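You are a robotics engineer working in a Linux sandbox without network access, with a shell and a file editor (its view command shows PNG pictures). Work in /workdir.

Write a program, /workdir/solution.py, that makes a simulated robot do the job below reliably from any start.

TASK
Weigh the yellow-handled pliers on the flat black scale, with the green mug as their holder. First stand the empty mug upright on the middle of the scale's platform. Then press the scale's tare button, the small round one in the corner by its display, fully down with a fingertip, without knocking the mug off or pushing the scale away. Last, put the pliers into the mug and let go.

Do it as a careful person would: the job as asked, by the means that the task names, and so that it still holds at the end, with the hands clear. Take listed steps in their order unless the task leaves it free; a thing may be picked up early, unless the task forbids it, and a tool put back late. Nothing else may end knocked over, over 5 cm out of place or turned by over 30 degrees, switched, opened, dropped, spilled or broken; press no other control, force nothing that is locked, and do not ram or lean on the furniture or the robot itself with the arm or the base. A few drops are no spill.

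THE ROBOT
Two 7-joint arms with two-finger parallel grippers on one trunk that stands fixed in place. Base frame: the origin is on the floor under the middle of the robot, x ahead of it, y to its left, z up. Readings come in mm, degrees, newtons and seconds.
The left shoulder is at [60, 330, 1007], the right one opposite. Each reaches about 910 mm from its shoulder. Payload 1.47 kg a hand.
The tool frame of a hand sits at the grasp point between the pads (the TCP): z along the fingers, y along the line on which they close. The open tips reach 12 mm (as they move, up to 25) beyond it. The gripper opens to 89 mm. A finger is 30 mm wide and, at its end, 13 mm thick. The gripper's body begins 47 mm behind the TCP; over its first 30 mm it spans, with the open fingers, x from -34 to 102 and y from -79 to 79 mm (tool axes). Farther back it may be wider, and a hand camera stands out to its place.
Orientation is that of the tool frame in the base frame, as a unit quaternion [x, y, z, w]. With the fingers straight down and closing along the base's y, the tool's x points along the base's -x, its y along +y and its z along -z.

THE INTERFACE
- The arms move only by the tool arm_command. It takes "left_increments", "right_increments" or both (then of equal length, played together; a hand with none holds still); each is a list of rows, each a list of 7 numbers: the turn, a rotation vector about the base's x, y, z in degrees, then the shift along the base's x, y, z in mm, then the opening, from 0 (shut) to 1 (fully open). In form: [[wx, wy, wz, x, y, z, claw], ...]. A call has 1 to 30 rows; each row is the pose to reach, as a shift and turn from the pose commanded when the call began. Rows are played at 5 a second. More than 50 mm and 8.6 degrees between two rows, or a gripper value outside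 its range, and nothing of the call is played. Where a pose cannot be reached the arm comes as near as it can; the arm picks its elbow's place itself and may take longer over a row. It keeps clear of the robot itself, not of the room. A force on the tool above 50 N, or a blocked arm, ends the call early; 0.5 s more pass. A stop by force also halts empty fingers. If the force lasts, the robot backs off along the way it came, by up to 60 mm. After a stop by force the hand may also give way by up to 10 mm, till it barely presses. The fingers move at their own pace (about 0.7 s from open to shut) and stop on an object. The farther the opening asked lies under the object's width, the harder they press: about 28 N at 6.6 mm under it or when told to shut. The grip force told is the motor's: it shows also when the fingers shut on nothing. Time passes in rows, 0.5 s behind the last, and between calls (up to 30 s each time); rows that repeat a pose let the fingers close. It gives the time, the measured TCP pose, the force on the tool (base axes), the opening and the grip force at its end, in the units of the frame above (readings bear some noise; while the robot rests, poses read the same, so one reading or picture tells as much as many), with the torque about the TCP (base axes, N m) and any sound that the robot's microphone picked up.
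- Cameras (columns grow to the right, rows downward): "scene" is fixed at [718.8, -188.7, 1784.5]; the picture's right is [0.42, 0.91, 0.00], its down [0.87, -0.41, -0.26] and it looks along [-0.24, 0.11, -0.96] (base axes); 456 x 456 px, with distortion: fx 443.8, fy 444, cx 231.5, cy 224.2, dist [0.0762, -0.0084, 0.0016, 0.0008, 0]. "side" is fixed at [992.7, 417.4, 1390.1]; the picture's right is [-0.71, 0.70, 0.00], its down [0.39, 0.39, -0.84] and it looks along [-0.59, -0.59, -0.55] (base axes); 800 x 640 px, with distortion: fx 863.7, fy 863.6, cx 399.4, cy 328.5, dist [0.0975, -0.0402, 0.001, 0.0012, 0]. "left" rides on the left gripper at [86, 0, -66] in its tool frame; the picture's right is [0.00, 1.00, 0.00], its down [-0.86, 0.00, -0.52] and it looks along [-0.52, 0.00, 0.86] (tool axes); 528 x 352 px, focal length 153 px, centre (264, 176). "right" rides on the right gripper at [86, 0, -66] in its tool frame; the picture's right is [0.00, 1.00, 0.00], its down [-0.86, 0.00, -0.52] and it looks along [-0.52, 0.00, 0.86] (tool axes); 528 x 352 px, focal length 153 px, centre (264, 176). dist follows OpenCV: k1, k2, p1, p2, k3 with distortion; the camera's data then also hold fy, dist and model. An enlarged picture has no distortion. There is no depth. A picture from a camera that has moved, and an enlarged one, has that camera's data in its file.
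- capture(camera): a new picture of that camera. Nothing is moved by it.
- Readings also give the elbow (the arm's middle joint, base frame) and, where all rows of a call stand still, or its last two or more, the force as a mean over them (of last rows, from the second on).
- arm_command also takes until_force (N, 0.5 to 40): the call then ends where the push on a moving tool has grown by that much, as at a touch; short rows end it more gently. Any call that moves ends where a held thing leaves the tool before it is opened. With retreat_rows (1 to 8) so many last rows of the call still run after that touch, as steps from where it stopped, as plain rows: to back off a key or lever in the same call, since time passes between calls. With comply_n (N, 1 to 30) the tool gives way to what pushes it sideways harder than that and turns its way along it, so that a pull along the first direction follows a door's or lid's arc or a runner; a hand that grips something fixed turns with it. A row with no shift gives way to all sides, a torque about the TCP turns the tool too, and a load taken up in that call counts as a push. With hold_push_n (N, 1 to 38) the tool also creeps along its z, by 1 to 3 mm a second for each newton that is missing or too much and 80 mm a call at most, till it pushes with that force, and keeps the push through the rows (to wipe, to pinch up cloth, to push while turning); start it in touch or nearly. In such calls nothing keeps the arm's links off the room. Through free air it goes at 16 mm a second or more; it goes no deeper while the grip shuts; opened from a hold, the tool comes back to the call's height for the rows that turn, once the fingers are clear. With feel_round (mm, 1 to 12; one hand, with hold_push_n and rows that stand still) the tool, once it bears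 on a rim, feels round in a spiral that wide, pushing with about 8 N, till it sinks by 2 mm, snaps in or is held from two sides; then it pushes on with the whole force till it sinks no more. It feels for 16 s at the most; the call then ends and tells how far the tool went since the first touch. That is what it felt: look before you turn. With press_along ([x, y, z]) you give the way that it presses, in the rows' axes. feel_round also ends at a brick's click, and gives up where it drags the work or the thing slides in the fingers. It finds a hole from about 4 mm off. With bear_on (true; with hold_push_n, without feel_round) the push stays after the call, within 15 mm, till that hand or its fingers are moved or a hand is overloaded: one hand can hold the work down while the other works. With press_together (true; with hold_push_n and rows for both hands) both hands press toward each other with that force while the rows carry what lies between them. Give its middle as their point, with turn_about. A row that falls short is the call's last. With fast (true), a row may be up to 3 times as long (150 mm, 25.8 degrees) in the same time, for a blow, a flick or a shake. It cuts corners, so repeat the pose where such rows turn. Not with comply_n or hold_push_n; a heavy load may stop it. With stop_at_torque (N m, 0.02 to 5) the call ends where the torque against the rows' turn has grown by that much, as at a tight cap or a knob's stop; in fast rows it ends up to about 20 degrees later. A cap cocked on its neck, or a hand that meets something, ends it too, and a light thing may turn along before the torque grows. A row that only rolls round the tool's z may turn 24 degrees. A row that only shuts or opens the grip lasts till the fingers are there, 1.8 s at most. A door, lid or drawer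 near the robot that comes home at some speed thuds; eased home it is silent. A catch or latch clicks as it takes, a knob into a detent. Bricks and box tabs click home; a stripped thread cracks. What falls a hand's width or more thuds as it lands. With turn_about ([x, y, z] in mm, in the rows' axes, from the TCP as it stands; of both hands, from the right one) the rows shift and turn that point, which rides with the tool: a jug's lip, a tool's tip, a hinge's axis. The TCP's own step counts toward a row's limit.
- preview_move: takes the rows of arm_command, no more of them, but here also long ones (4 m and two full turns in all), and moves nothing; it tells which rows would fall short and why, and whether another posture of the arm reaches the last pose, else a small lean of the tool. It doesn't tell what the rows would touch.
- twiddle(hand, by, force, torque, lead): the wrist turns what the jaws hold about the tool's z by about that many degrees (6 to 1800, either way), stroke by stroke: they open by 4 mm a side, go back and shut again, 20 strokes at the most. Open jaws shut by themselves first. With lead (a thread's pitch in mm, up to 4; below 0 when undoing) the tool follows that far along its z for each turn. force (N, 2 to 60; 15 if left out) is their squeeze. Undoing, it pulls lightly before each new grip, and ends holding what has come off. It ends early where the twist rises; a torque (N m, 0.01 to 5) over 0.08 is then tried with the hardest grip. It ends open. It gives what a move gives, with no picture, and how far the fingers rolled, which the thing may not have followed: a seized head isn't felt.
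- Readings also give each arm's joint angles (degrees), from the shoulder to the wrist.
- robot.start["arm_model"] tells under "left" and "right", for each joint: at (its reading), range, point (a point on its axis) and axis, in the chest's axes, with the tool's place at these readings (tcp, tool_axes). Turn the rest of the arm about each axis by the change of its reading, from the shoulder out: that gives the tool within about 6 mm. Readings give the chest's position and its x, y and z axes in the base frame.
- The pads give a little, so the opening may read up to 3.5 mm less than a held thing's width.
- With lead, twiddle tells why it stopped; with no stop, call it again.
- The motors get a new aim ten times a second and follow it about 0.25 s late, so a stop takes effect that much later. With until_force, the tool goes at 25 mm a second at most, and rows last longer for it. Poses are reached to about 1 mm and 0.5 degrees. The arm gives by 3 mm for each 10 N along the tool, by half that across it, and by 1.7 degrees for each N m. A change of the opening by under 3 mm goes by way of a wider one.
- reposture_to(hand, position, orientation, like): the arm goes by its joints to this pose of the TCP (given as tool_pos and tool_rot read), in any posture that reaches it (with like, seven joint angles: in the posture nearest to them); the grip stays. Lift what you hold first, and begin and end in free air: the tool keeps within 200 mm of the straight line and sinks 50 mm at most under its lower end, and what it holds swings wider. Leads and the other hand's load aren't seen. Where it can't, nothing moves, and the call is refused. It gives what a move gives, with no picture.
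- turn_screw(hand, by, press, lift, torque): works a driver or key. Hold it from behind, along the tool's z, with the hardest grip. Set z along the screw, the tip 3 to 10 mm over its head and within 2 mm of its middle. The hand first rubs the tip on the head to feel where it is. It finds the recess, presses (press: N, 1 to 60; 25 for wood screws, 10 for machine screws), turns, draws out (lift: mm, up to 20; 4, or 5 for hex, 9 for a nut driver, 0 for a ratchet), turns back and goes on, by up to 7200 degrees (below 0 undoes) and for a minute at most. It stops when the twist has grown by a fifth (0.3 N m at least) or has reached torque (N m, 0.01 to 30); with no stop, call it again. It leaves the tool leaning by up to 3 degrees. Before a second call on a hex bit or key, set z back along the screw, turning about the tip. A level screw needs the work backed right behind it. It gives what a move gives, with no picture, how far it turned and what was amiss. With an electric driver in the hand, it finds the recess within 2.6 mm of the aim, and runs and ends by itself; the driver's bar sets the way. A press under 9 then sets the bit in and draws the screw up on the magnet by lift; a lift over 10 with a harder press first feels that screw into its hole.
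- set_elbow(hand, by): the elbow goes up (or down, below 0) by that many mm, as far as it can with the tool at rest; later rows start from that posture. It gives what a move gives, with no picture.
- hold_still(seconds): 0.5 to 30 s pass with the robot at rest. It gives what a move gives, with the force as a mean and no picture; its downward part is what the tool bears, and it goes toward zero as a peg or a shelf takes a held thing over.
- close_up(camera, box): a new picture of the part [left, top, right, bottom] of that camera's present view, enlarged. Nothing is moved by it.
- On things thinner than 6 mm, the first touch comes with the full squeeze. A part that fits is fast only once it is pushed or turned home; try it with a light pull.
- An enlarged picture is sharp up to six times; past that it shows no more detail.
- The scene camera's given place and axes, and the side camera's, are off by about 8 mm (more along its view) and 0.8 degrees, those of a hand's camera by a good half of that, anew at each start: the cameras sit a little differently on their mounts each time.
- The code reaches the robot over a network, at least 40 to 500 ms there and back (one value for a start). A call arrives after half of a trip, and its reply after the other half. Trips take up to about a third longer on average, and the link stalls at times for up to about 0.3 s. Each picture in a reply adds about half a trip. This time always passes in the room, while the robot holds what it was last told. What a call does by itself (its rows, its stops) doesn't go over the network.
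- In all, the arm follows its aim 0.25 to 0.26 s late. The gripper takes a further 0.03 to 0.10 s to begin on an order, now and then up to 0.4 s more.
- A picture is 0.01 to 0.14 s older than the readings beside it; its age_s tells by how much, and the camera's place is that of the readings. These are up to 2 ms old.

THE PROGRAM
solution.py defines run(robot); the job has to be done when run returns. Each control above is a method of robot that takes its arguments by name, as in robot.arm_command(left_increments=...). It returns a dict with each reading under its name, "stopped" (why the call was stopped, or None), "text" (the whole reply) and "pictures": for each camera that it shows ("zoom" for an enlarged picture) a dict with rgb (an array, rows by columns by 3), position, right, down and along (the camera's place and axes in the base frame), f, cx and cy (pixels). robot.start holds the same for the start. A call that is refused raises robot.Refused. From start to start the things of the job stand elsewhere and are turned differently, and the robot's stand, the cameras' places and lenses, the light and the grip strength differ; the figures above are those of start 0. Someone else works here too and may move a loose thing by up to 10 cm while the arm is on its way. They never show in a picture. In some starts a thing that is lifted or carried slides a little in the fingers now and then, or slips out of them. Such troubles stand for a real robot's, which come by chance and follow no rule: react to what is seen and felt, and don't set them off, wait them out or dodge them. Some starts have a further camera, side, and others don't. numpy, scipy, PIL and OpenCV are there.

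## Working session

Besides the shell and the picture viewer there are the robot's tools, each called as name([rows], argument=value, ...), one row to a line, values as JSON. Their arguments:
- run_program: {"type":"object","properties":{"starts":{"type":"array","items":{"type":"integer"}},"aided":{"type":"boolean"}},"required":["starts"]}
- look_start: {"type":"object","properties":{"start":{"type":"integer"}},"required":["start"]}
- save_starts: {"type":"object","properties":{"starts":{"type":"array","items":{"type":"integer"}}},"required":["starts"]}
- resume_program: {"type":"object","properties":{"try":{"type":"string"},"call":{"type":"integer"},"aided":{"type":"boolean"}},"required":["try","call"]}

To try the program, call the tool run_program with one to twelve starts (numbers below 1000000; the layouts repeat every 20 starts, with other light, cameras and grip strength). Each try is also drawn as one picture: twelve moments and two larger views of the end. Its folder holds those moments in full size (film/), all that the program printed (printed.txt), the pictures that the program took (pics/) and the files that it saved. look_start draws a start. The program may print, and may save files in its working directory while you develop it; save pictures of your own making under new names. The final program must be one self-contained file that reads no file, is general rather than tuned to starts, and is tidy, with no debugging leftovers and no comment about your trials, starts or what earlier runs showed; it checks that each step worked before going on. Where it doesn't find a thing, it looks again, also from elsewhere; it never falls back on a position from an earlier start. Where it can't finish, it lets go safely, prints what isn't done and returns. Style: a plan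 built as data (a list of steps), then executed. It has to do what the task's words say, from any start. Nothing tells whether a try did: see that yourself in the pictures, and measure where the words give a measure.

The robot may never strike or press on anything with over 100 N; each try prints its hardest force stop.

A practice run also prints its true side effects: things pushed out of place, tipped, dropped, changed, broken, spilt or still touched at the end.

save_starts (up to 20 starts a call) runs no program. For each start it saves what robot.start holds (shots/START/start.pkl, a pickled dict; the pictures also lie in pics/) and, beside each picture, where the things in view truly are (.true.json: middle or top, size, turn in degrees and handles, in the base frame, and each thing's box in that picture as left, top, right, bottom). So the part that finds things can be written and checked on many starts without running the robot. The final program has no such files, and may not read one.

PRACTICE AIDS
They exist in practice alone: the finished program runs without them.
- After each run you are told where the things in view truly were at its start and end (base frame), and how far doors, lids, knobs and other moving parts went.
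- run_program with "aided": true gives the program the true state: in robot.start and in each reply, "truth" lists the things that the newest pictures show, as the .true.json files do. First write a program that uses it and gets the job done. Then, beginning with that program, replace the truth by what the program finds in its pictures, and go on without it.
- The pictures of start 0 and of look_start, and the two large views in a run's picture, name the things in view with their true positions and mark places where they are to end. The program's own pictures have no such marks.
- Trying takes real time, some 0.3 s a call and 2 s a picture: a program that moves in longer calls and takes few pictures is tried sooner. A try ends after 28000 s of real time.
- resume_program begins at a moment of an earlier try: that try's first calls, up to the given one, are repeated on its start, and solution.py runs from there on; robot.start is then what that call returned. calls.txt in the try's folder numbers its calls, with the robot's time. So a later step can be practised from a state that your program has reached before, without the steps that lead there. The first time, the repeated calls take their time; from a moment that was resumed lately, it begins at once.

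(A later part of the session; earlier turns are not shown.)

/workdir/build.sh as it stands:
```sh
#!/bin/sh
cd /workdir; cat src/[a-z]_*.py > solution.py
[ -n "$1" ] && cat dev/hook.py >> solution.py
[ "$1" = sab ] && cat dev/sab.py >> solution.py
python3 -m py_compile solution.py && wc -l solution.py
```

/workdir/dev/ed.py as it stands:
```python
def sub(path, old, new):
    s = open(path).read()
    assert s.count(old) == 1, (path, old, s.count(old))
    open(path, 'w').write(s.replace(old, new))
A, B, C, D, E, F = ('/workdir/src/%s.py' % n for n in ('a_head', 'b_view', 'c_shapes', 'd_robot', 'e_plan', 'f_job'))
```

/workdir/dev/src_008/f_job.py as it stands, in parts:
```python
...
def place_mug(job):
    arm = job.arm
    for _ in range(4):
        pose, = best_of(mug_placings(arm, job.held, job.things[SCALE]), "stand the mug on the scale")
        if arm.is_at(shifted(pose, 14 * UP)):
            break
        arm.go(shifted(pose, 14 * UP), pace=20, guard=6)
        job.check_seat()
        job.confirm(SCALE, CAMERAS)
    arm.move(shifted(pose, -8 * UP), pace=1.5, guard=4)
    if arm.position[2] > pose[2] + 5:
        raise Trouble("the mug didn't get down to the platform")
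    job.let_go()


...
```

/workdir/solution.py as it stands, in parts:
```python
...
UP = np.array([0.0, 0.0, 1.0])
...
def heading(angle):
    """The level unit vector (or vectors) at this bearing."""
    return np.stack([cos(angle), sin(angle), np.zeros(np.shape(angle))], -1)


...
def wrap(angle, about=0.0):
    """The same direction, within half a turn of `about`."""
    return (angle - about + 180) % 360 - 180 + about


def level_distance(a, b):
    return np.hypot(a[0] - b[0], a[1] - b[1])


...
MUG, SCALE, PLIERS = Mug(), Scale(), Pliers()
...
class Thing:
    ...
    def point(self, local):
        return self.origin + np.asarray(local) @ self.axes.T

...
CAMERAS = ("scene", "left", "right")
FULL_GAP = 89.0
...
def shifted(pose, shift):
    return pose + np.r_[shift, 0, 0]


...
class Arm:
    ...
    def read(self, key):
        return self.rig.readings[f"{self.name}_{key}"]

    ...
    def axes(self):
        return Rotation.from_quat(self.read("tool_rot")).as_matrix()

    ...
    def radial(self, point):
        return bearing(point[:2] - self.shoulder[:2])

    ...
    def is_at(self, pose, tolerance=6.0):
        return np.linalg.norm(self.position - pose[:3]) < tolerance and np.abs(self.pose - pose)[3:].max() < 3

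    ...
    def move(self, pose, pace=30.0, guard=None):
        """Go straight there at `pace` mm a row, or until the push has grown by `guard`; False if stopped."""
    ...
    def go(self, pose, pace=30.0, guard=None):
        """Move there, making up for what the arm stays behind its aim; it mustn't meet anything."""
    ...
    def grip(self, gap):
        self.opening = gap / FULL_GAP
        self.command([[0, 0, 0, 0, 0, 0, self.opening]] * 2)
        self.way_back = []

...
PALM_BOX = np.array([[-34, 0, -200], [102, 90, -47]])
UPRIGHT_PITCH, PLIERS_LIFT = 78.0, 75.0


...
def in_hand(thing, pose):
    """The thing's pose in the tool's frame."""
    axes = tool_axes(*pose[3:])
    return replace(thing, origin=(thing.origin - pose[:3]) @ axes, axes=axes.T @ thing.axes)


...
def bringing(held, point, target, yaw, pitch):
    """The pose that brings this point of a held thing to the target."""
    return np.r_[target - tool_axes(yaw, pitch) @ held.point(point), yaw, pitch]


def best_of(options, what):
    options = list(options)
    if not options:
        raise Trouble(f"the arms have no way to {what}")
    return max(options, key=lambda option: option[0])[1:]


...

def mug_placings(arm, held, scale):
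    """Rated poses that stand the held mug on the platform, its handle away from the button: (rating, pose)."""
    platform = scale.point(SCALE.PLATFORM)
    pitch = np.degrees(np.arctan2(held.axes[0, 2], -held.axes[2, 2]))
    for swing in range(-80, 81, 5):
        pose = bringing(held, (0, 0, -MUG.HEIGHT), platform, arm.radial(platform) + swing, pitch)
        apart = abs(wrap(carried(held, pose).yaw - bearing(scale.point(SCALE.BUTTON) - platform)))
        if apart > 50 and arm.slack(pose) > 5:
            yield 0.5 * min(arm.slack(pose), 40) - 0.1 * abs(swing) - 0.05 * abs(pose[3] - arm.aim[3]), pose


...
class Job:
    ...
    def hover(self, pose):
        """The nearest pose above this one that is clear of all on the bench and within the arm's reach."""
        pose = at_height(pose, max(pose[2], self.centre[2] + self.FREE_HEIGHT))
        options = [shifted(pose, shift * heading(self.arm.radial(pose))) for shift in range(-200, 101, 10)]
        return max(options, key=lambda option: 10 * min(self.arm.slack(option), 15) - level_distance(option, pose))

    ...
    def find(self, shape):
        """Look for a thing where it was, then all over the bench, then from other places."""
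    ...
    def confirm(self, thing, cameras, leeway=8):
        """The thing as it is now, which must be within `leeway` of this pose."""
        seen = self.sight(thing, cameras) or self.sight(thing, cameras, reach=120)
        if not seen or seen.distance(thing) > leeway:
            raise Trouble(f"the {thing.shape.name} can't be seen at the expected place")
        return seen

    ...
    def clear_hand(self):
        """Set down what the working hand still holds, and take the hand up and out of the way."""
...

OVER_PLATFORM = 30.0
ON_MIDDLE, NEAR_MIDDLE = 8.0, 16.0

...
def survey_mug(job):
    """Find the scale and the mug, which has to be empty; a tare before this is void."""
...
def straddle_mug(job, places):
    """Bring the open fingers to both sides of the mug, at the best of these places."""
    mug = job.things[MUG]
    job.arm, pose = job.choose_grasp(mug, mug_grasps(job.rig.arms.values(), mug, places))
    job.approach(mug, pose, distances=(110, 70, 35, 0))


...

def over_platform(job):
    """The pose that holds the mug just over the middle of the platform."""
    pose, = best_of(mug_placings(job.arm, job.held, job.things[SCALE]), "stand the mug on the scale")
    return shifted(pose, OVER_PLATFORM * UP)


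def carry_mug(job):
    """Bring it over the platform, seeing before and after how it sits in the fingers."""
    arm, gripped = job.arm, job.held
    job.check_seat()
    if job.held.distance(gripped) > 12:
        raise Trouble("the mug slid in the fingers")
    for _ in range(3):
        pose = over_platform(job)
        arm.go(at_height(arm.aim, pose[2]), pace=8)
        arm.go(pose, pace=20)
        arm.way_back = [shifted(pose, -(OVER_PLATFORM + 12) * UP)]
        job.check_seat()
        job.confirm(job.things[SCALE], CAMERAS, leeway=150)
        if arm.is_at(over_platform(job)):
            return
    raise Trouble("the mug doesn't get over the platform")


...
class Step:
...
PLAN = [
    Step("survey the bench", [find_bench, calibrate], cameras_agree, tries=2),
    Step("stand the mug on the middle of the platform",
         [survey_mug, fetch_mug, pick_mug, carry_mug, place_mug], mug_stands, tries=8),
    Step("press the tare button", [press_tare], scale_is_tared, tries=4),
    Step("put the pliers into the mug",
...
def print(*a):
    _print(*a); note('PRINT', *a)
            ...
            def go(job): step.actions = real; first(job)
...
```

View /workdir/runs/028_start5116/film.png

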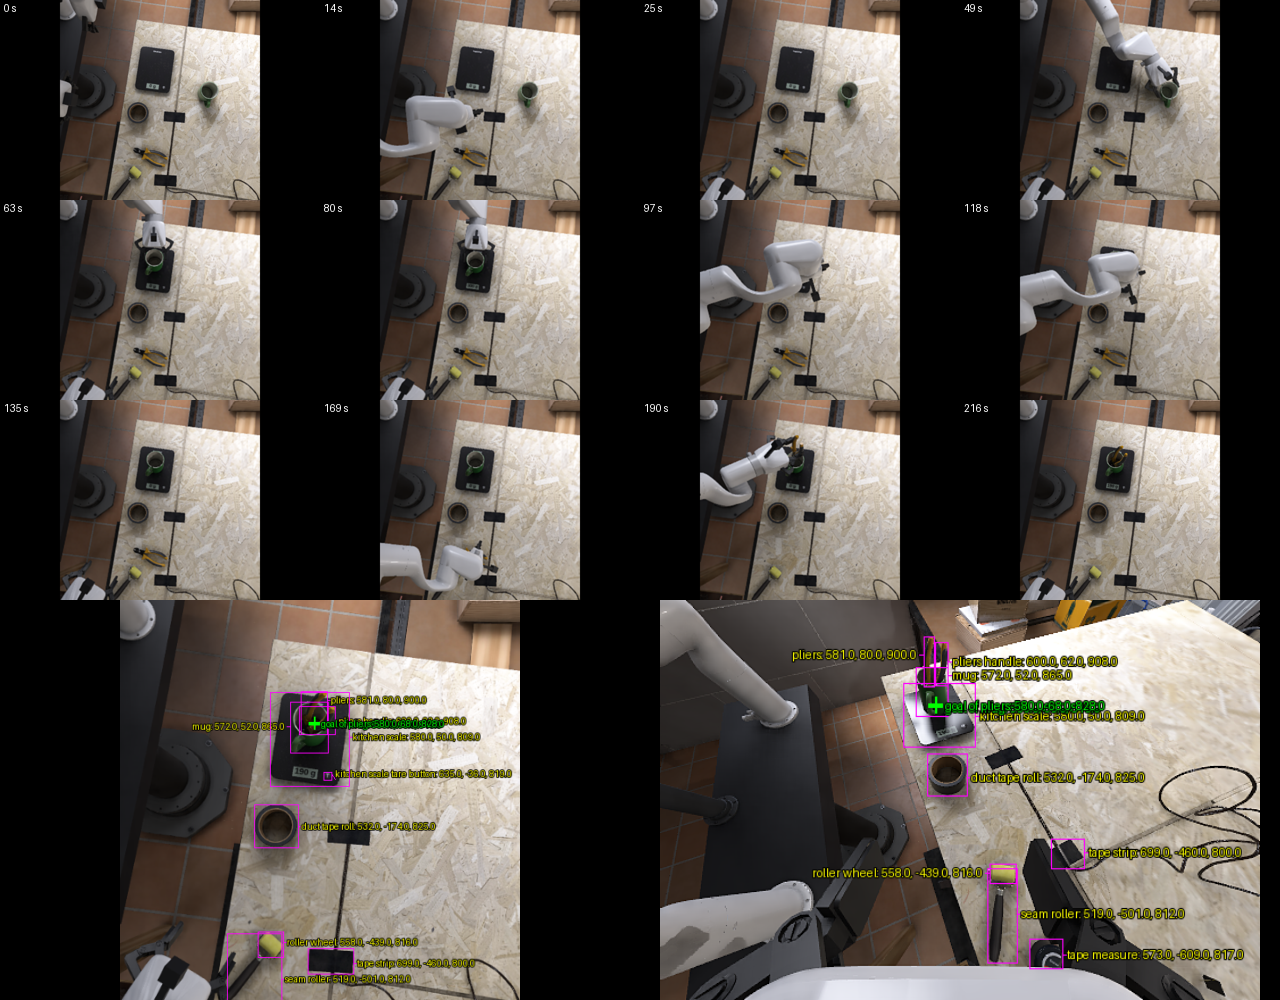

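```bash
cd /workdir; cut -c1-230 runs/028_start5116/trace.txt | sed -n 7,50p
```

```text
SEE 12 ['s', 'l', 'r'] scale [580.9  49.3 817.4] yaw -0 tilt 0 gape 0 s 0.85
SEE 18 ['s', 'l', 'r'] mug [840.2 -34.7 894.4] yaw -84 tilt 0 gape 0 s 0.46 0,0:0.46/0 0,0:0.35/0 0,14:0.52/3 0,26:0.52/3
YELLOW 0.0 0.0
    37.4 l pick_mug/straddle_mug/approach/swing [ 771.8   48.  1033.8  -50.3   70. ] q [-25  48  63  90  43   3 -90] E [ 291  389 1187] F [0.1, 0.1, 0.5] gap 88.7 0.0  
    40.2 l pick_mug/straddle_mug/approach/go [771.4  48.2 907.8 -50.4  70. ] q [ -28   70   71   92   35   -7 -103] E [ 331  418 1089] F [-0.4, 0.0, 0.2] gap 88.7 0.0  
SEE 21 ['l'] mug [839.4 -35.9 894.4] yaw -77 tilt 0 gape 0 s 0.39
    43.4 l pick_mug/straddle_mug/approach/go [794.2  18.1 894.3 -50.4  70. ] q [ -19   72   67   82   34   -5 -101] E [ 343  381 1079] F [-0.8, 0.6, 0.6] gap 88.7 0.1  
SEE 22 ['l'] mug [839.2 -35.1 894.4] yaw -76 tilt 0 gape 0 s 0.42
    46.4 l pick_mug/straddle_mug/approach/go [816.   -6.1 882.6 -50.   70. ] q [-11  74  62  71  33  -2 -98] E [ 354  339 1060] F [-0.5, 1.1, 0.6] gap 88.7 0.0  
SEE 23 ['l'] mug [839.1 -33.9 894.4] yaw -80 tilt 0 gape 0 s 0.39
    49.3 l pick_mug/straddle_mug/approach/go [835.9 -29.7 869.9 -50.   69.9] q [ -2  77  57  58  32   2 -94] E [ 354  299 1041] F [0.0, -0.4, 0.4] gap 88.7 0.1  
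SEE 24 ['l'] mug [838.8 -34.1 894.4] yaw -82 tilt 0 gape 0 s 0.55
    51.2 l pick_mug/lift/grip [836.  -30.  870.4 -50.1  70. ] q [ -2  77  57  59  32   2 -94] E [ 354  298 1044] F [-1.0, 0.2, 0.1] gap 78.8 27.9  
    53.4 l pick_mug/lift/go [836.5 -30.7 917.1 -50.1  69.9] q [ -1  71  52  60  32   3 -87] E [ 350  294 1073] F [-0.2, -0.1, -3.1] gap 78.8 27.5  
   still [([0.02, 0.15, -2.95], [0.05, 0.02, -0.02]), ([-0.26, 0.16, 0.09], [-0.02, -0.04, -0.03])]
   still [([0.05, 0.01, -3.14], [0.04, 0.06, 0.0]), ([0.09, 0.1, 0.28], [-0.01, 0.01, 0.01])]
SEAT 25 mug [840.1 -35.6 943.5] yaw -84 tilt 3 gape 0 s 0.53 shift [2.8 0.1 0.2] turn [-1.3 -0.3  3.5]
    58.9 l carry_mug/go [836.8 -30.6 915.1 -49.9  69.9] q [ -2  71  53  60  32   3 -88] E [ 348  295 1071] F [-0.2, 0.5, -2.2] gap 78.8 28.2  
    62.9 l carry_mug/go [575.2  72.6 916.8 -81.7  70.1] q [ -56   57   77  123   35   23 -112] E [ 241  512 1154] F [-0.1, 0.2, -2.9] gap 78.3 27.7  
   still [([0.14, 0.24, -3.0], [0.04, 0.01, -0.01]), ([0.02, -0.17, 0.12], [0.02, -0.01, 0.01])]
SEAT 27 mug [576.2  66.8 942. ] yaw -111 tilt 1 gape 0 s 0.54 shift [-1.4 -0.5  0.1] turn [ 4.3 -0.5 -3.4]
SEE 29 ['s', 'l', 'r'] scale [581.   49.5 817.4] yaw -0 tilt 0 gape 0 s 0.61
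    68.5 l carry_mug/go [575.4  72.3 918.2 -81.7  70.1] q [ -56   57   77  123   35   23 -112] E [ 240  511 1158] F [0.0, -0.1, -3.3] gap 78.3 27.8  
    69.7 l carry_mug/go [578.7  72.3 917.1 -86.5  70.9] q [ -54   57   74  118   32   30 -111] E [ 251  506 1153] F [0.0, -0.4, -3.4] gap 78.3 27.6  
   still [([0.29, -0.13, -2.89], [0.03, -0.01, 0.02]), ([0.17, 0.1, -0.08], [0.02, -0.03, 0.0])]
SEAT 32 mug [579.1  66.8 942. ] yaw -116 tilt 1 gape 0 s 0.52 shift [-0.4 -0.3  0.3] turn [-0.4 -0.3 -0.2]
SEE 34 ['s', 'l', 'r'] scale [581.   49.4 817.4] yaw -0 tilt 0 gape 0 s 0.62
    76.4 l place_mug [579.4  72.5 895.2 -86.5  70.9] q [ -53   59   72  118   31   29 -113] E [ 259  512 1139] F [0.0, 0.1, -3.4] gap 78.3 27.6  
    78.7 l place_mug [579.6  72.7 889.8 -86.4  70.8] q [ -52   60   71  118   31   29 -113] E [ 260  507 1139] F [-0.2, 0.3, -1.3] gap 78.3 28.1 stopped in row 7 (left hand): the force on the tool changed by as much as was asked; 
    80.0 l place_mug/let_go/grip [578.5  72.4 889.9 -86.5  70.9] q [ -53   60   72  118   31   29 -113] E [ 256  507 1139] F [-0.5, 0.1, -0.2] gap 89.1 0.1  
    82.0 l clear_hand [573.9 138.1 913.2 -86.8  70.8] q [ -63   56   73  119   29   38 -112] E [ 218  529 1157] F [0.0, -0.7, -0.1] gap 89.1 0.1  
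    84.0 l clear_hand [ 574.5  138.5 1035.4  -86.7   70.7] q [ -70   46   85  116   32   46 -100] E [ 180  516 1206] F [-0.3, 0.6, 0.3] gap 89.1 0.0  
    87.9 l clear_hand/swing [ 480.2  326.2 1114.9  -71.7   52. ] q [ 41 -30 -53 123  29  69 -90] E [   0  441 1276] F [0.2, 0.6, 0.7] gap 89.1 0.0  
SEE 37 ['s', 'l', 'r'] scale [581.   49.5 817.4] yaw -0 tilt 0 gape 0 s 0.75
SEE 37 ['s', 'l', 'r'] mug [581.6  67.2 912.4] yaw -116 tilt 0 gape 0 s 0.50 0,0:0.28/0 0,0:0.50/0 0,14:0.50/1 0,26:0.51/1
    96.7 r press_tare/swing [ 636.   -36.7 1034.3  -62.3   -0.3] q [28 40 -3 49  2 90 88] E [ 264 -221 1198] F [-0.4, -0.3, -1.1] gap 88.9 0.1  
    98.5 r press_tare/grip [ 636.   -36.6 1034.1  -62.3   -0.3] q [28 40 -3 49  2 90 88] E [ 264 -221 1198] F [-0.3, -0.8, 1.5] gap 0.3 23.0  
   100.1 r press_tare/go [634.5 -37.8 953.7 -62.3  -0.2] q [27 36  0 67  0 75 89] E [ 252 -227 1211] F [1.2, -0.1, 0.2] gap 0.3 23.2  
SEE 40 ['r'] scale [580.4  49.4 817.4] yaw -0 tilt 0 gape 0 s 0.73
   104.1 r press_tare/go [634.6 -36.9 893.4 -62.8  -0.2] q [27 38  0 74  0 66 89] E [ 255 -230 1204] F [0.2, 0.1, -0.5] gap 0.3 22.8  
SEE 41 ['r'] scale [580.4  49.8 817.4] yaw -0 tilt 0 gape 0 s 0.76
   107.4 r press_tare/go [635.  -36.2 852.3 -62.8  -0.2] q [27 40  0 77  0 61 89] E [ 263 -223 1193] F [0.6, 0.2, 0.1] gap 0.3 23.2  
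   111.0 r press_tare [635.1 -37.  843.5 -62.8  -0.1] q [27 41  0 78  0 60 89] E [ 265 -222 1192] F [-0.1, -0.1, 2.1] gap 0.3 22.3 stopped in row 14 (right hand): the force on the tool changed by as much as was asked; the commande
   113.7 r press_tare [635.2 -37.  842.7 -62.8  -0.1] q [27 41  0 78  0 60 89] E [ 265 -222 1192] F [-3.2, -2.5, 9.6] gap 0.3 21.8  
```

resume_program(try="027_start5116", call=37)

```text
start 5116: the program ran to its end; ended at 279 s after 151 calls; force stops 0; side effects: none; picture: runs/029_start5116/film.png
truly, at the start (base frame, mm): mug middle [841.0, -52.0, 847.0], turned -85.0 degrees; kitchen scale pan top [580.0, 68.0, 818.0], turned 0.0 degrees; kitchen scale tare button middle [635.0, -36.0, 819.0], slid to -0.0 (shut 0.0, open 2.0); pliers middle [615.0, -352.0, 808.0], turned -14.0 degrees; duct tape roll middle [532.0, -174.0, 825.0], turned -52.0 degrees; kitchen scale middle [580.0, 50.0, 809.0], turned 0.0 degrees
truly, at the end (base frame, mm): mug middle [573.0, 50.0, 865.0], turned -114.0 degrees; kitchen scale pan top [580.0, 68.0, 818.0], turned 0.0 degrees; kitchen scale tare button middle [635.0, -36.0, 819.0], slid to -0.0 (shut 0.0, open 2.0); pliers middle [583.0, 78.0, 899.0], turned 33.0 degrees; roller wheel middle [558.0, -439.0, 816.0], turned to -0.2 degrees (shut 0.0, open 360.0); seam roller middle [519.0, -501.0, 812.0], turned -122.0 degrees; duct tape roll middle [532.0, -174.0, 825.0], turned -52.0 degrees; pliers handle middle [600.0, 60.0, 908.0], turned to 0.2 degrees (shut 0.0, open 28.0); tape release button middle [596.0, -582.0, 817.0], slid to -0.0 (shut 0.0, open 3.0); tape measure middle [573.0, -609.0, 817.0], turned -21.0 degrees; tape strip middle [699.0,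 -460.0, 800.0], turned -86.0 degrees; measuring tape middle [610.0, -651.0, 817.0], slid to 44.0 (shut 0.0, open 50.0); kitchen scale middle [580.0, 50.0, 809.0], turned 0.0 degrees; tape strip middle [705.0, -168.0, 800.0], turned -87.0 degrees; pencil middle [325.0, -655.0, 804.0], turned -98.0 degrees
truly, parts that move: kitchen scale tare button slides from 0 (shut) to 2 (open) mm: -0 at the start, -0 to -0 on the way, -0 at the end; pliers handle turns from 0 (shut) to 28 (open) degrees: 0 at the start, 0 to 0.2 on the way, 0.2 at the end; roller wheel turns from 0 (shut) to 360 (open) degrees: -0.2 at the start, -0.2 to -0.2 on the way, -0.2 at the end; tape release button slides from 0 (shut) to 3 (open) mm: -0 at the start, -0 to -0 on the way, -0 at the end; measuring tape slides from 0 (shut) to 50 (open) mm: 44 at the start, 44 to 50 on the way, 44 at the end
stand the mug on the middle of the platform: the mug doesn't get over the platform
Done.
t=274 pics=83 real=278
```

```bash
cd /workdir; cut -c1-200 runs/029_start5116/trace.txt | sed -n 10,75p
```

```text
    74.3 r calibrate/swing [ 477.6 -370.6 1115.2   69.6   52.1] q [ 43 -32 -59 120  25  71 -90] E [  -6 -453 1267] F [0.9, 0.5, 0.6] gap 88.9 0.1  
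SEE 12 ['s', 'l', 'r'] scale [580.8  49.5 817.5] yaw -0 tilt 0 gape 0 s 0.86
SEE 12 ['s', 'l', 'r'] NONE mug 0,0:0.00/0 0,0:0.00/0 0,14:0.00/13 0,26:0.01/30
SEE 18 ['s', 'l', 'r'] mug [928.1  -8.1 894.5] yaw -86 tilt 0 gape 0 s 0.42 0,0:0.42/0 0,14:0.49/3 0,26:0.47/3
SEE 21 ['s', 'l', 'r'] mug [928.4  -7.9 894.5] yaw -86 tilt 0 gape 0 s 0.49 0,0:0.50/0 0,14:0.55/2 0,26:0.55/2
YELLOW 0.0 0.0
   101.3 r fetch_mug/straddle_mug/approach/swing [ 795.2  -20.1 1034.6    5.1   70. ] q [ 61  50 -50  87  12  -9  27] E [ 215 -132 1164] F [0.1, 0.1, 0.5] gap 88.9 0.1  
   103.1 r fetch_mug/straddle_mug/approach/go [795.7 -21.4 918.3   5.1  70. ] q [ 59  63 -48  87  18 -18  31] E [ 236 -110 1102] F [0.8, 0.1, 0.1] gap 88.9 0.1  
SEE 24 ['r'] mug [929.4  -8.1 894.5] yaw -87 tilt 0 gape 0 s 0.41
   106.2 r fetch_mug/straddle_mug/approach/go [834.1 -16.9 904.5   5.4  70. ] q [ 52  70 -47  73  17 -14  32] E [ 265 -127 1070] F [-0.8, 0.8, 0.1] gap 88.9 0.1  
SEE 25 ['r'] mug [927.7  -8.1 894.5] yaw -85 tilt 0 gape 0 s 0.40
   109.2 r fetch_mug/straddle_mug/approach/go [864.4 -13.8 893.3   5.4  70. ] q [ 46  77 -48  59  18  -8  34] E [ 294 -143 1034] F [0.4, 0.1, 0.4] gap 88.9 0.0  
SEE 26 ['r'] mug [927.2  -8.2 894.5] yaw -85 tilt 0 gape 0 s 0.40
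   112.0 r fetch_mug/straddle_mug/approach/go [897.9 -11.6 880.8   5.4  70. ] q [ 34  90 -55  30  17   4  42] E [ 322 -200  976] F [0.4, -0.4, -0.5] gap 88.9 0.1  
SEE 27 ['r'] mug [926.6  -8.6 894.5] yaw -85 tilt 0 gape 0 s 0.35
   114.0 r fetch_mug/grip [897.4 -11.  881.1   5.4  70. ] q [ 34  90 -55  30  17   4  42] E [ 322 -200  976] F [-1.2, 0.9, 0.1] gap 74.7 27.9  
   118.4 r fetch_mug [833.1 -16.9 882.6   5.4  69.9] q [ 52  73 -47  73  19 -15  33] E [ 270 -124 1057] F [0.2, 0.4, 0.0] gap 74.7 28.2  
   120.5 r fetch_mug/grip [833.1 -17.  882.4   5.4  69.9] q [ 52  73 -47  73  19 -15  33] E [ 269 -124 1055] F [0.1, 0.2, 0.0] gap 88.6 0.1  
   122.5 r fetch_mug/clear_hand [767.4 -24.4 905.    5.4  69.9] q [ 62  61 -47  95  19 -23  30] E [ 218 -102 1115] F [0.4, 0.6, 0.3] gap 88.6 0.1  
   124.5 r fetch_mug/clear_hand [ 765.6  -24.2 1035.     5.3   70. ] q [ 66  47 -52  96  15 -12  24] E [ 192 -130 1184] F [-0.5, 0.3, 1.1] gap 88.6 0.0  
   127.9 r fetch_mug/clear_hand/swing [ 477.8 -370.7 1114.6   69.6   52.2] q [ 43 -31 -59 120  26  71 -91] E [  -6 -452 1268] F [0.1, 0.1, -0.3] gap 88.6 0.0  
SEE 28 ['s', 'l', 'r'] mug [862.3 -14.5 896.6] yaw -87 tilt 2 gape 0 s 0.43 0,0:0.11/0 0,14:0.54/3 0,26:0.54/2
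   135.7 l pick_mug/straddle_mug/approach/swing [ 792.2   66.  1035.3  -48.5   70. ] q [-22  47  58  86  47   6 -91] E [ 294  375 1182] F [0.3, 0.0, 0.1] gap 88.7 0.1  
   137.7 l pick_mug/straddle_mug/approach/go [791.5  67.1 911.4 -48.1  70.1] q [ -27   69   69   88   42   -5 -107] E [ 333  413 1097] F [-0.5, 0.2, -0.2] gap 88.7 0.1  
SEE 31 ['l'] mug [861.3 -13.6 896.6] yaw -77 tilt 2 gape 0 s 0.37
   140.8 l pick_mug/straddle_mug/approach/go [816.3  39.  896.3 -48.2  70.1] q [ -18   71   64   77   41   -2 -104] E [ 343  372 1077] F [0.0, 0.0, -0.7] gap 88.7 0.0  
SEE 32 ['l'] mug [861.3 -13.3 896.6] yaw -79 tilt 2 gape 0 s 0.40
   143.8 l pick_mug/straddle_mug/approach/go [837.7  14.5 884.7 -48.2  70.1] q [  -9   73   58   66   39    1 -100] E [ 353  331 1062] F [0.3, -0.3, 0.3] gap 88.7 0.1  
SEE 33 ['l'] mug [861.6 -13.3 896.6] yaw -82 tilt 2 gape 0 s 0.40
   146.7 l pick_mug/straddle_mug/approach/go [860.   -9.5 872.8 -48.2  70.1] q [  1  78  51  50  36   7 -92] E [ 354  287 1035] F [-0.8, 0.0, 0.2] gap 88.7 0.1  
SEE 34 ['l'] mug [861.6 -13.8 896.6] yaw -84 tilt 2 gape 0 s 0.64
   148.6 l pick_mug/lift/grip [859.8  -9.8 872.9 -48.3  70.2] q [  0  78  51  50  36   7 -93] E [ 354  287 1035] F [-0.8, -0.2, 0.0] gap 79.5 28.3  
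   150.8 l pick_mug/lift/go [859.9  -9.9 917.9 -48.2  70.1] q [  1  72  47  53  36   8 -87] E [ 348  286 1062] F [0.1, -0.1, -3.2] gap 79.5 28.2  
   still [([-0.12, -0.05, -2.76], [0.02, 0.05, 0.01]), ([0.22, -0.06, 0.09], [0.02, 0.02, 0.02])]
   still [([-0.1, -0.21, -3.04], [0.04, -0.01, 0.01]), ([0.1, -0.01, -0.26], [-0.03, 0.01, 0.02])]
SEAT 35 mug [863.1 -13.7 942.1] yaw -85 tilt 3 gape 0 s 0.55 shift [ 0.6 -1.1  0.5] turn [-1.  -1.4  0.7]
   156.5 l carry_mug/go [860.   -9.9 918.  -48.2  70.1] q [  1  72  47  53  36   8 -87] E [ 348  286 1062] F [-0.1, -0.1, -3.3] gap 79.5 27.7  
   160.6 l carry_mug/go [575.1  70.7 918.8 -76.5  70.3] q [ -57   56   79  126   45   16 -118] E [ 239  512 1161] F [0.2, 0.6, -3.0] gap 79.5 27.9  
   still [([0.19, -0.06, -2.93], [0.02, 0.0, 0.02]), ([0.12, 0.23, -0.06], [-0.01, 0.01, 0.05])]
SEAT 37 mug [576.5  65.9 942.3] yaw -112 tilt 2 gape 0 s 0.57 shift [-0.4 -0.2  0.3] turn [ 1.4 -1.5 -2.2]
SEE 39 ['s', 'l', 'r'] scale [580.6  49.6 817.5] yaw -0 tilt 0 gape 0 s 0.62
   166.4 l carry_mug/go [575.4  70.7 918.7 -76.5  70.3] q [ -57   56   79  126   45   16 -118] E [ 239  512 1161] F [-0.5, -0.3, -2.4] gap 79.5 28.0  
   167.6 l carry_mug/go [578.2  71.1 918.8 -81.5  72.1] q [ -55   56   76  122   41   25 -117] E [ 243  509 1158] F [-0.1, -0.1, -2.1] gap 79.5 27.9  
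   still [([-0.11, -0.01, -3.14], [0.03, 0.0, -0.01]), ([-0.06, -0.11, -0.18], [0.01, 0.03, 0.0])]
SEAT 42 mug [579.   67.4 942.6] yaw -119 tilt 1 gape 0 s 0.59 shift [-0.2 -0.2 -0.3] turn [-2.3  0.3  0.1]
SEE 44 ['s', 'l', 'r'] scale [580.6  49.6 817.5] yaw -0 tilt 0 gape 0 s 0.63
   173.2 l carry_mug/go [578.3  71.2 918.9 -81.5  72.1] q [ -55   56   76  122   41   25 -117] E [ 243  509 1158] F [0.2, 1.0, -2.4] gap 79.5 28.1  
   174.4 l carry_mug/go [578.5  70.9 918.8 -76.6  71.5] q [ -57   57   79  125   45   17 -119] E [ 240  515 1156] F [1.0, 0.1, -3.4] gap 79.5 27.8  
   still [([0.14, 0.16, -3.02], [0.02, -0.02, -0.04]), ([-0.21, -0.06, 0.02], [-0.01, -0.02, 0.01])]
SEAT 47 mug [579.4  66.6 942.8] yaw -110 tilt 1 gape 0 s 0.57 shift [0.5 0.5 0.3] turn [ 3.6 -0.  -0.2]
SEE 49 ['s', 'l', 'r'] scale [580.6  49.6 817.5] yaw -0 tilt 0 gape 0 s 0.63
PRINT stand the mug on the middle of the platform: the mug doesn't get over the platform
   181.6 l clear_hand [579.7  69.8 890.9 -76.7  71.7] q [ -55   61   76  125   43   15 -121] E [ 251  519 1134] F [-0.1, -0.3, 0.0] gap 79.5 27.7 stopped in row 3 (left hand): the force on the tool ch
   183.0 l clear_hand/let_go/grip [579.4  71.  890.7 -76.7  71.7] q [ -55   61   76  125   43   15 -121] E [ 250  519 1132] F [0.3, -0.5, 0.1] gap 88.7 0.1  
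   185.0 l clear_hand [563.5 135.1 912.1 -76.7  71.7] q [ -68   56   79  130   41   24 -119] E [ 197  541 1162] F [-0.3, 0.0, 0.0] gap 88.7 0.0  
   187.0 l clear_hand [ 563.3  136.7 1032.7  -76.9   71.7] q [ -79   44   93  127   43   33 -105] E [ 148  518 1218] F [-0.3, -1.1, 0.4] gap 88.7 0.0  
   191.1 l clear_hand/swing [ 479.4  348.3 1114.5  -70.5   52. ] q [ 43 -31 -57 122  26  69 -90] E [  -7  451 1271] F [-0.2, 0.4, 0.5] gap 88.7 0.1  
SEE 52 ['s', 'l', 'r'] scale [580.5  49.5 817.5] yaw -0 tilt 0 gape 0 s 0.76
SEE 52 ['s', 'l', 'r'] mug [581.6  65.7 912.5] yaw -114 tilt 0 gape 0 s 0.51 0,0:0.26/0 0,0:0.51/0 0,14:0.48/1 0,26:0.49/1
SEE 55 ['s', 'l', 'r'] scale [580.5  49.5 817.5] yaw -0 tilt 0 gape 0 s 0.76
SEE 55 ['s', 'l', 'r'] mug [581.7  65.8 912.5] yaw -114 tilt 0 gape 0 s 0.48 0,0:0.26/0 0,0:0.49/0 0,14:0.50/1 0,26:0.50/0
SEE 61 ['s', 'l', 'r'] pliers [ 562.9 -348.8  808. ] yaw -14 tilt 0 gape 1 s 0.80 0,0:0.80/0 0,-40:0.41/30 0,-25:0.50/20 0,-12:0.58/10 0,12:0.80/1 0,25:0.55/10 0,40:0.37/28 -50,0:0.80/1 50,0:0.37/38 9
   217.3 r pick_pliers/straddle_pliers/grip [ 478.2 -371.  1114.6   69.5   52.2] q [ 43 -31 -59 120  26  71 -91] E [  -2 -455 1269] F [-1.1, 0.0, 0.4] gap 76.7 0.0  
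   220.3 r pick_pliers/straddle_pliers/approach/swing [ 645.2 -369.7 1034.4  -13.9   -0.1] q [-1 22 -2 76  1 81  9] E [ 221 -337 1258] F [-0.5, 1.0, 0.0] gap 76.7 0.1  
   222.1 r pick_pliers/straddle_pliers/approach/go [ 646.1 -370.1  931.6  -13.8   -0.1] q [-3 24  0 90  0 65  9] E [ 230 -341 1252] F [-0.9, 0.0, 0.2] gap 76.7 0.1  
SEE 67 ['r'] pliers [ 562.7 -348.2  808. ] yaw -14 tilt 0 gape 1 s 0.94
```

```bash
cd /workdir; python3 - <<'EOF'
exec(open('/workdir/dev/ed.py').read())
sub(E, '''def mug_placings(arm, held, scale):
    """Rated poses that stand the held mug on the platform, its handle away from the button: (rating, pose)."""
    platform = scale.point(SCALE.PLATFORM)
    pitch = np.degrees(np.arctan2(held.axes[0, 2], -held.axes[2, 2]))
    for swing in range(-80, 81, 5):
        pose = bringing(held, (0, 0, -MUG.HEIGHT), platform, arm.radial(platform) + swing, pitch)
''', '''def over_platform(held, scale, yaw):
    """The pose that holds the mug upright, just over the middle of the platform."""
    pitch = np.degrees(np.arctan2(held.axes[0, 2], -held.axes[2, 2]))
    return bringing(held, (0, 0, -MUG.HEIGHT), scale.point(SCALE.PLATFORM) + OVER_PLATFORM * UP, yaw, pitch)


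def mug_placings(arm, held, scale):
    """Rated poses that hold the mug over the platform, its handle away from the button: (rating, pose)."""
    platform = scale.point(SCALE.PLATFORM)
    for swing in range(-80, 81, 5):
        pose = over_platform(held, scale, arm.radial(platform) + swing)
''')
sub(E, '''UPRIGHT_PITCH, PLIERS_LIFT = 78.0, 75.0
''', '''OVER_PLATFORM, PLIERS_LIFT, UPRIGHT_PITCH = 30.0, 75.0, 78.0
''')
sub(F, '''OVER_PLATFORM = 30.0
''', '')
sub(F, '''def over_platform(job):
    """The pose that holds the mug just over the middle of the platform."""
    pose, = best_of(mug_placings(job.arm, job.held, job.things[SCALE]), "stand the mug on the scale")
    return shifted(pose, OVER_PLATFORM * UP)


''', '')
sub(F, '''        pose = over_platform(job)
''', '''        pose, = best_of(mug_placings(arm, job.held, job.things[SCALE]), "stand the mug on the scale")
''')
sub(F, '''        job.confirm(job.things[SCALE], CAMERAS, leeway=150)
        if arm.is_at(over_platform(job)):
''', '''        scale = job.confirm(job.things[SCALE], CAMERAS, leeway=150)
        if arm.is_at(over_platform(job.held, scale, pose[3])):
''')
EOF
cat > dev/far.py <<'EOF'

# ================================================================ FAR MUG (practice only)
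RNG = np.random.default_rng()
def push_out(job):
    PLAN[1].actions.remove(push_out)
    survey_mug(job); arms = list(job.rig.arms.values())
    straddle_mug(job, MUG.HOLDS); arm = job.arm; mug = job.things[MUG]
    held = in_hand(mug, arm.pose); arm.grip(45); arm.go(shifted(arm.aim, 8 * UP), pace=8)
    mid = np.r_[np.mean([a.shoulder for a in arms], axis=0)[:2], 0]
    y = arm.side * RNG.uniform(0, 50)
    out = np.r_[arm.shoulder[0] + np.sqrt(850 ** 2 - (y - arm.shoulder[1]) ** 2), y, mug.origin[2] + 8]
    arm.go(bringing(held, (0, 0, 0), out, arm.aim[3] * 0.3 + 0.7 * arm.radial(out), arm.aim[4]), pace=12)
    arm.move(shifted(arm.aim, -12 * UP), pace=2, guard=4); arm.grip(FULL_GAP); job.clear_hand()
    mug = job.find(MUG); job.arm = arm; D = RNG.uniform(912, 944)
    yaw = arm.radial(mug.origin); arm.grip(44)
    start = np.r_[mug.origin - 100 * heading(yaw) - 45 * UP, yaw, 72]
    arm.swing(job.hover(start)); arm.go(start)
    end = np.r_[(arm.shoulder + (D - 33 - 22) * heading(yaw))[:2], start[2:]]
    arm.move(end, pace=5, guard=8); arm.go(start); job.clear_hand(); job.grasps_tried.clear()
    mug = job.find(MUG)
    print('PUSHED', D, [(int(level_distance(mug.origin, a.shoulder)), int(wrap(mug.yaw - a.radial(mug.origin) - 180))) for a in arms])
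PLAN[1].actions.insert(0, push_out)
del PLAN[2:]
EOF
./build.sh dev; cat dev/far.py >> solution.py; python3 -m py_compile solution.py
```

```text
1441 solution.py
```

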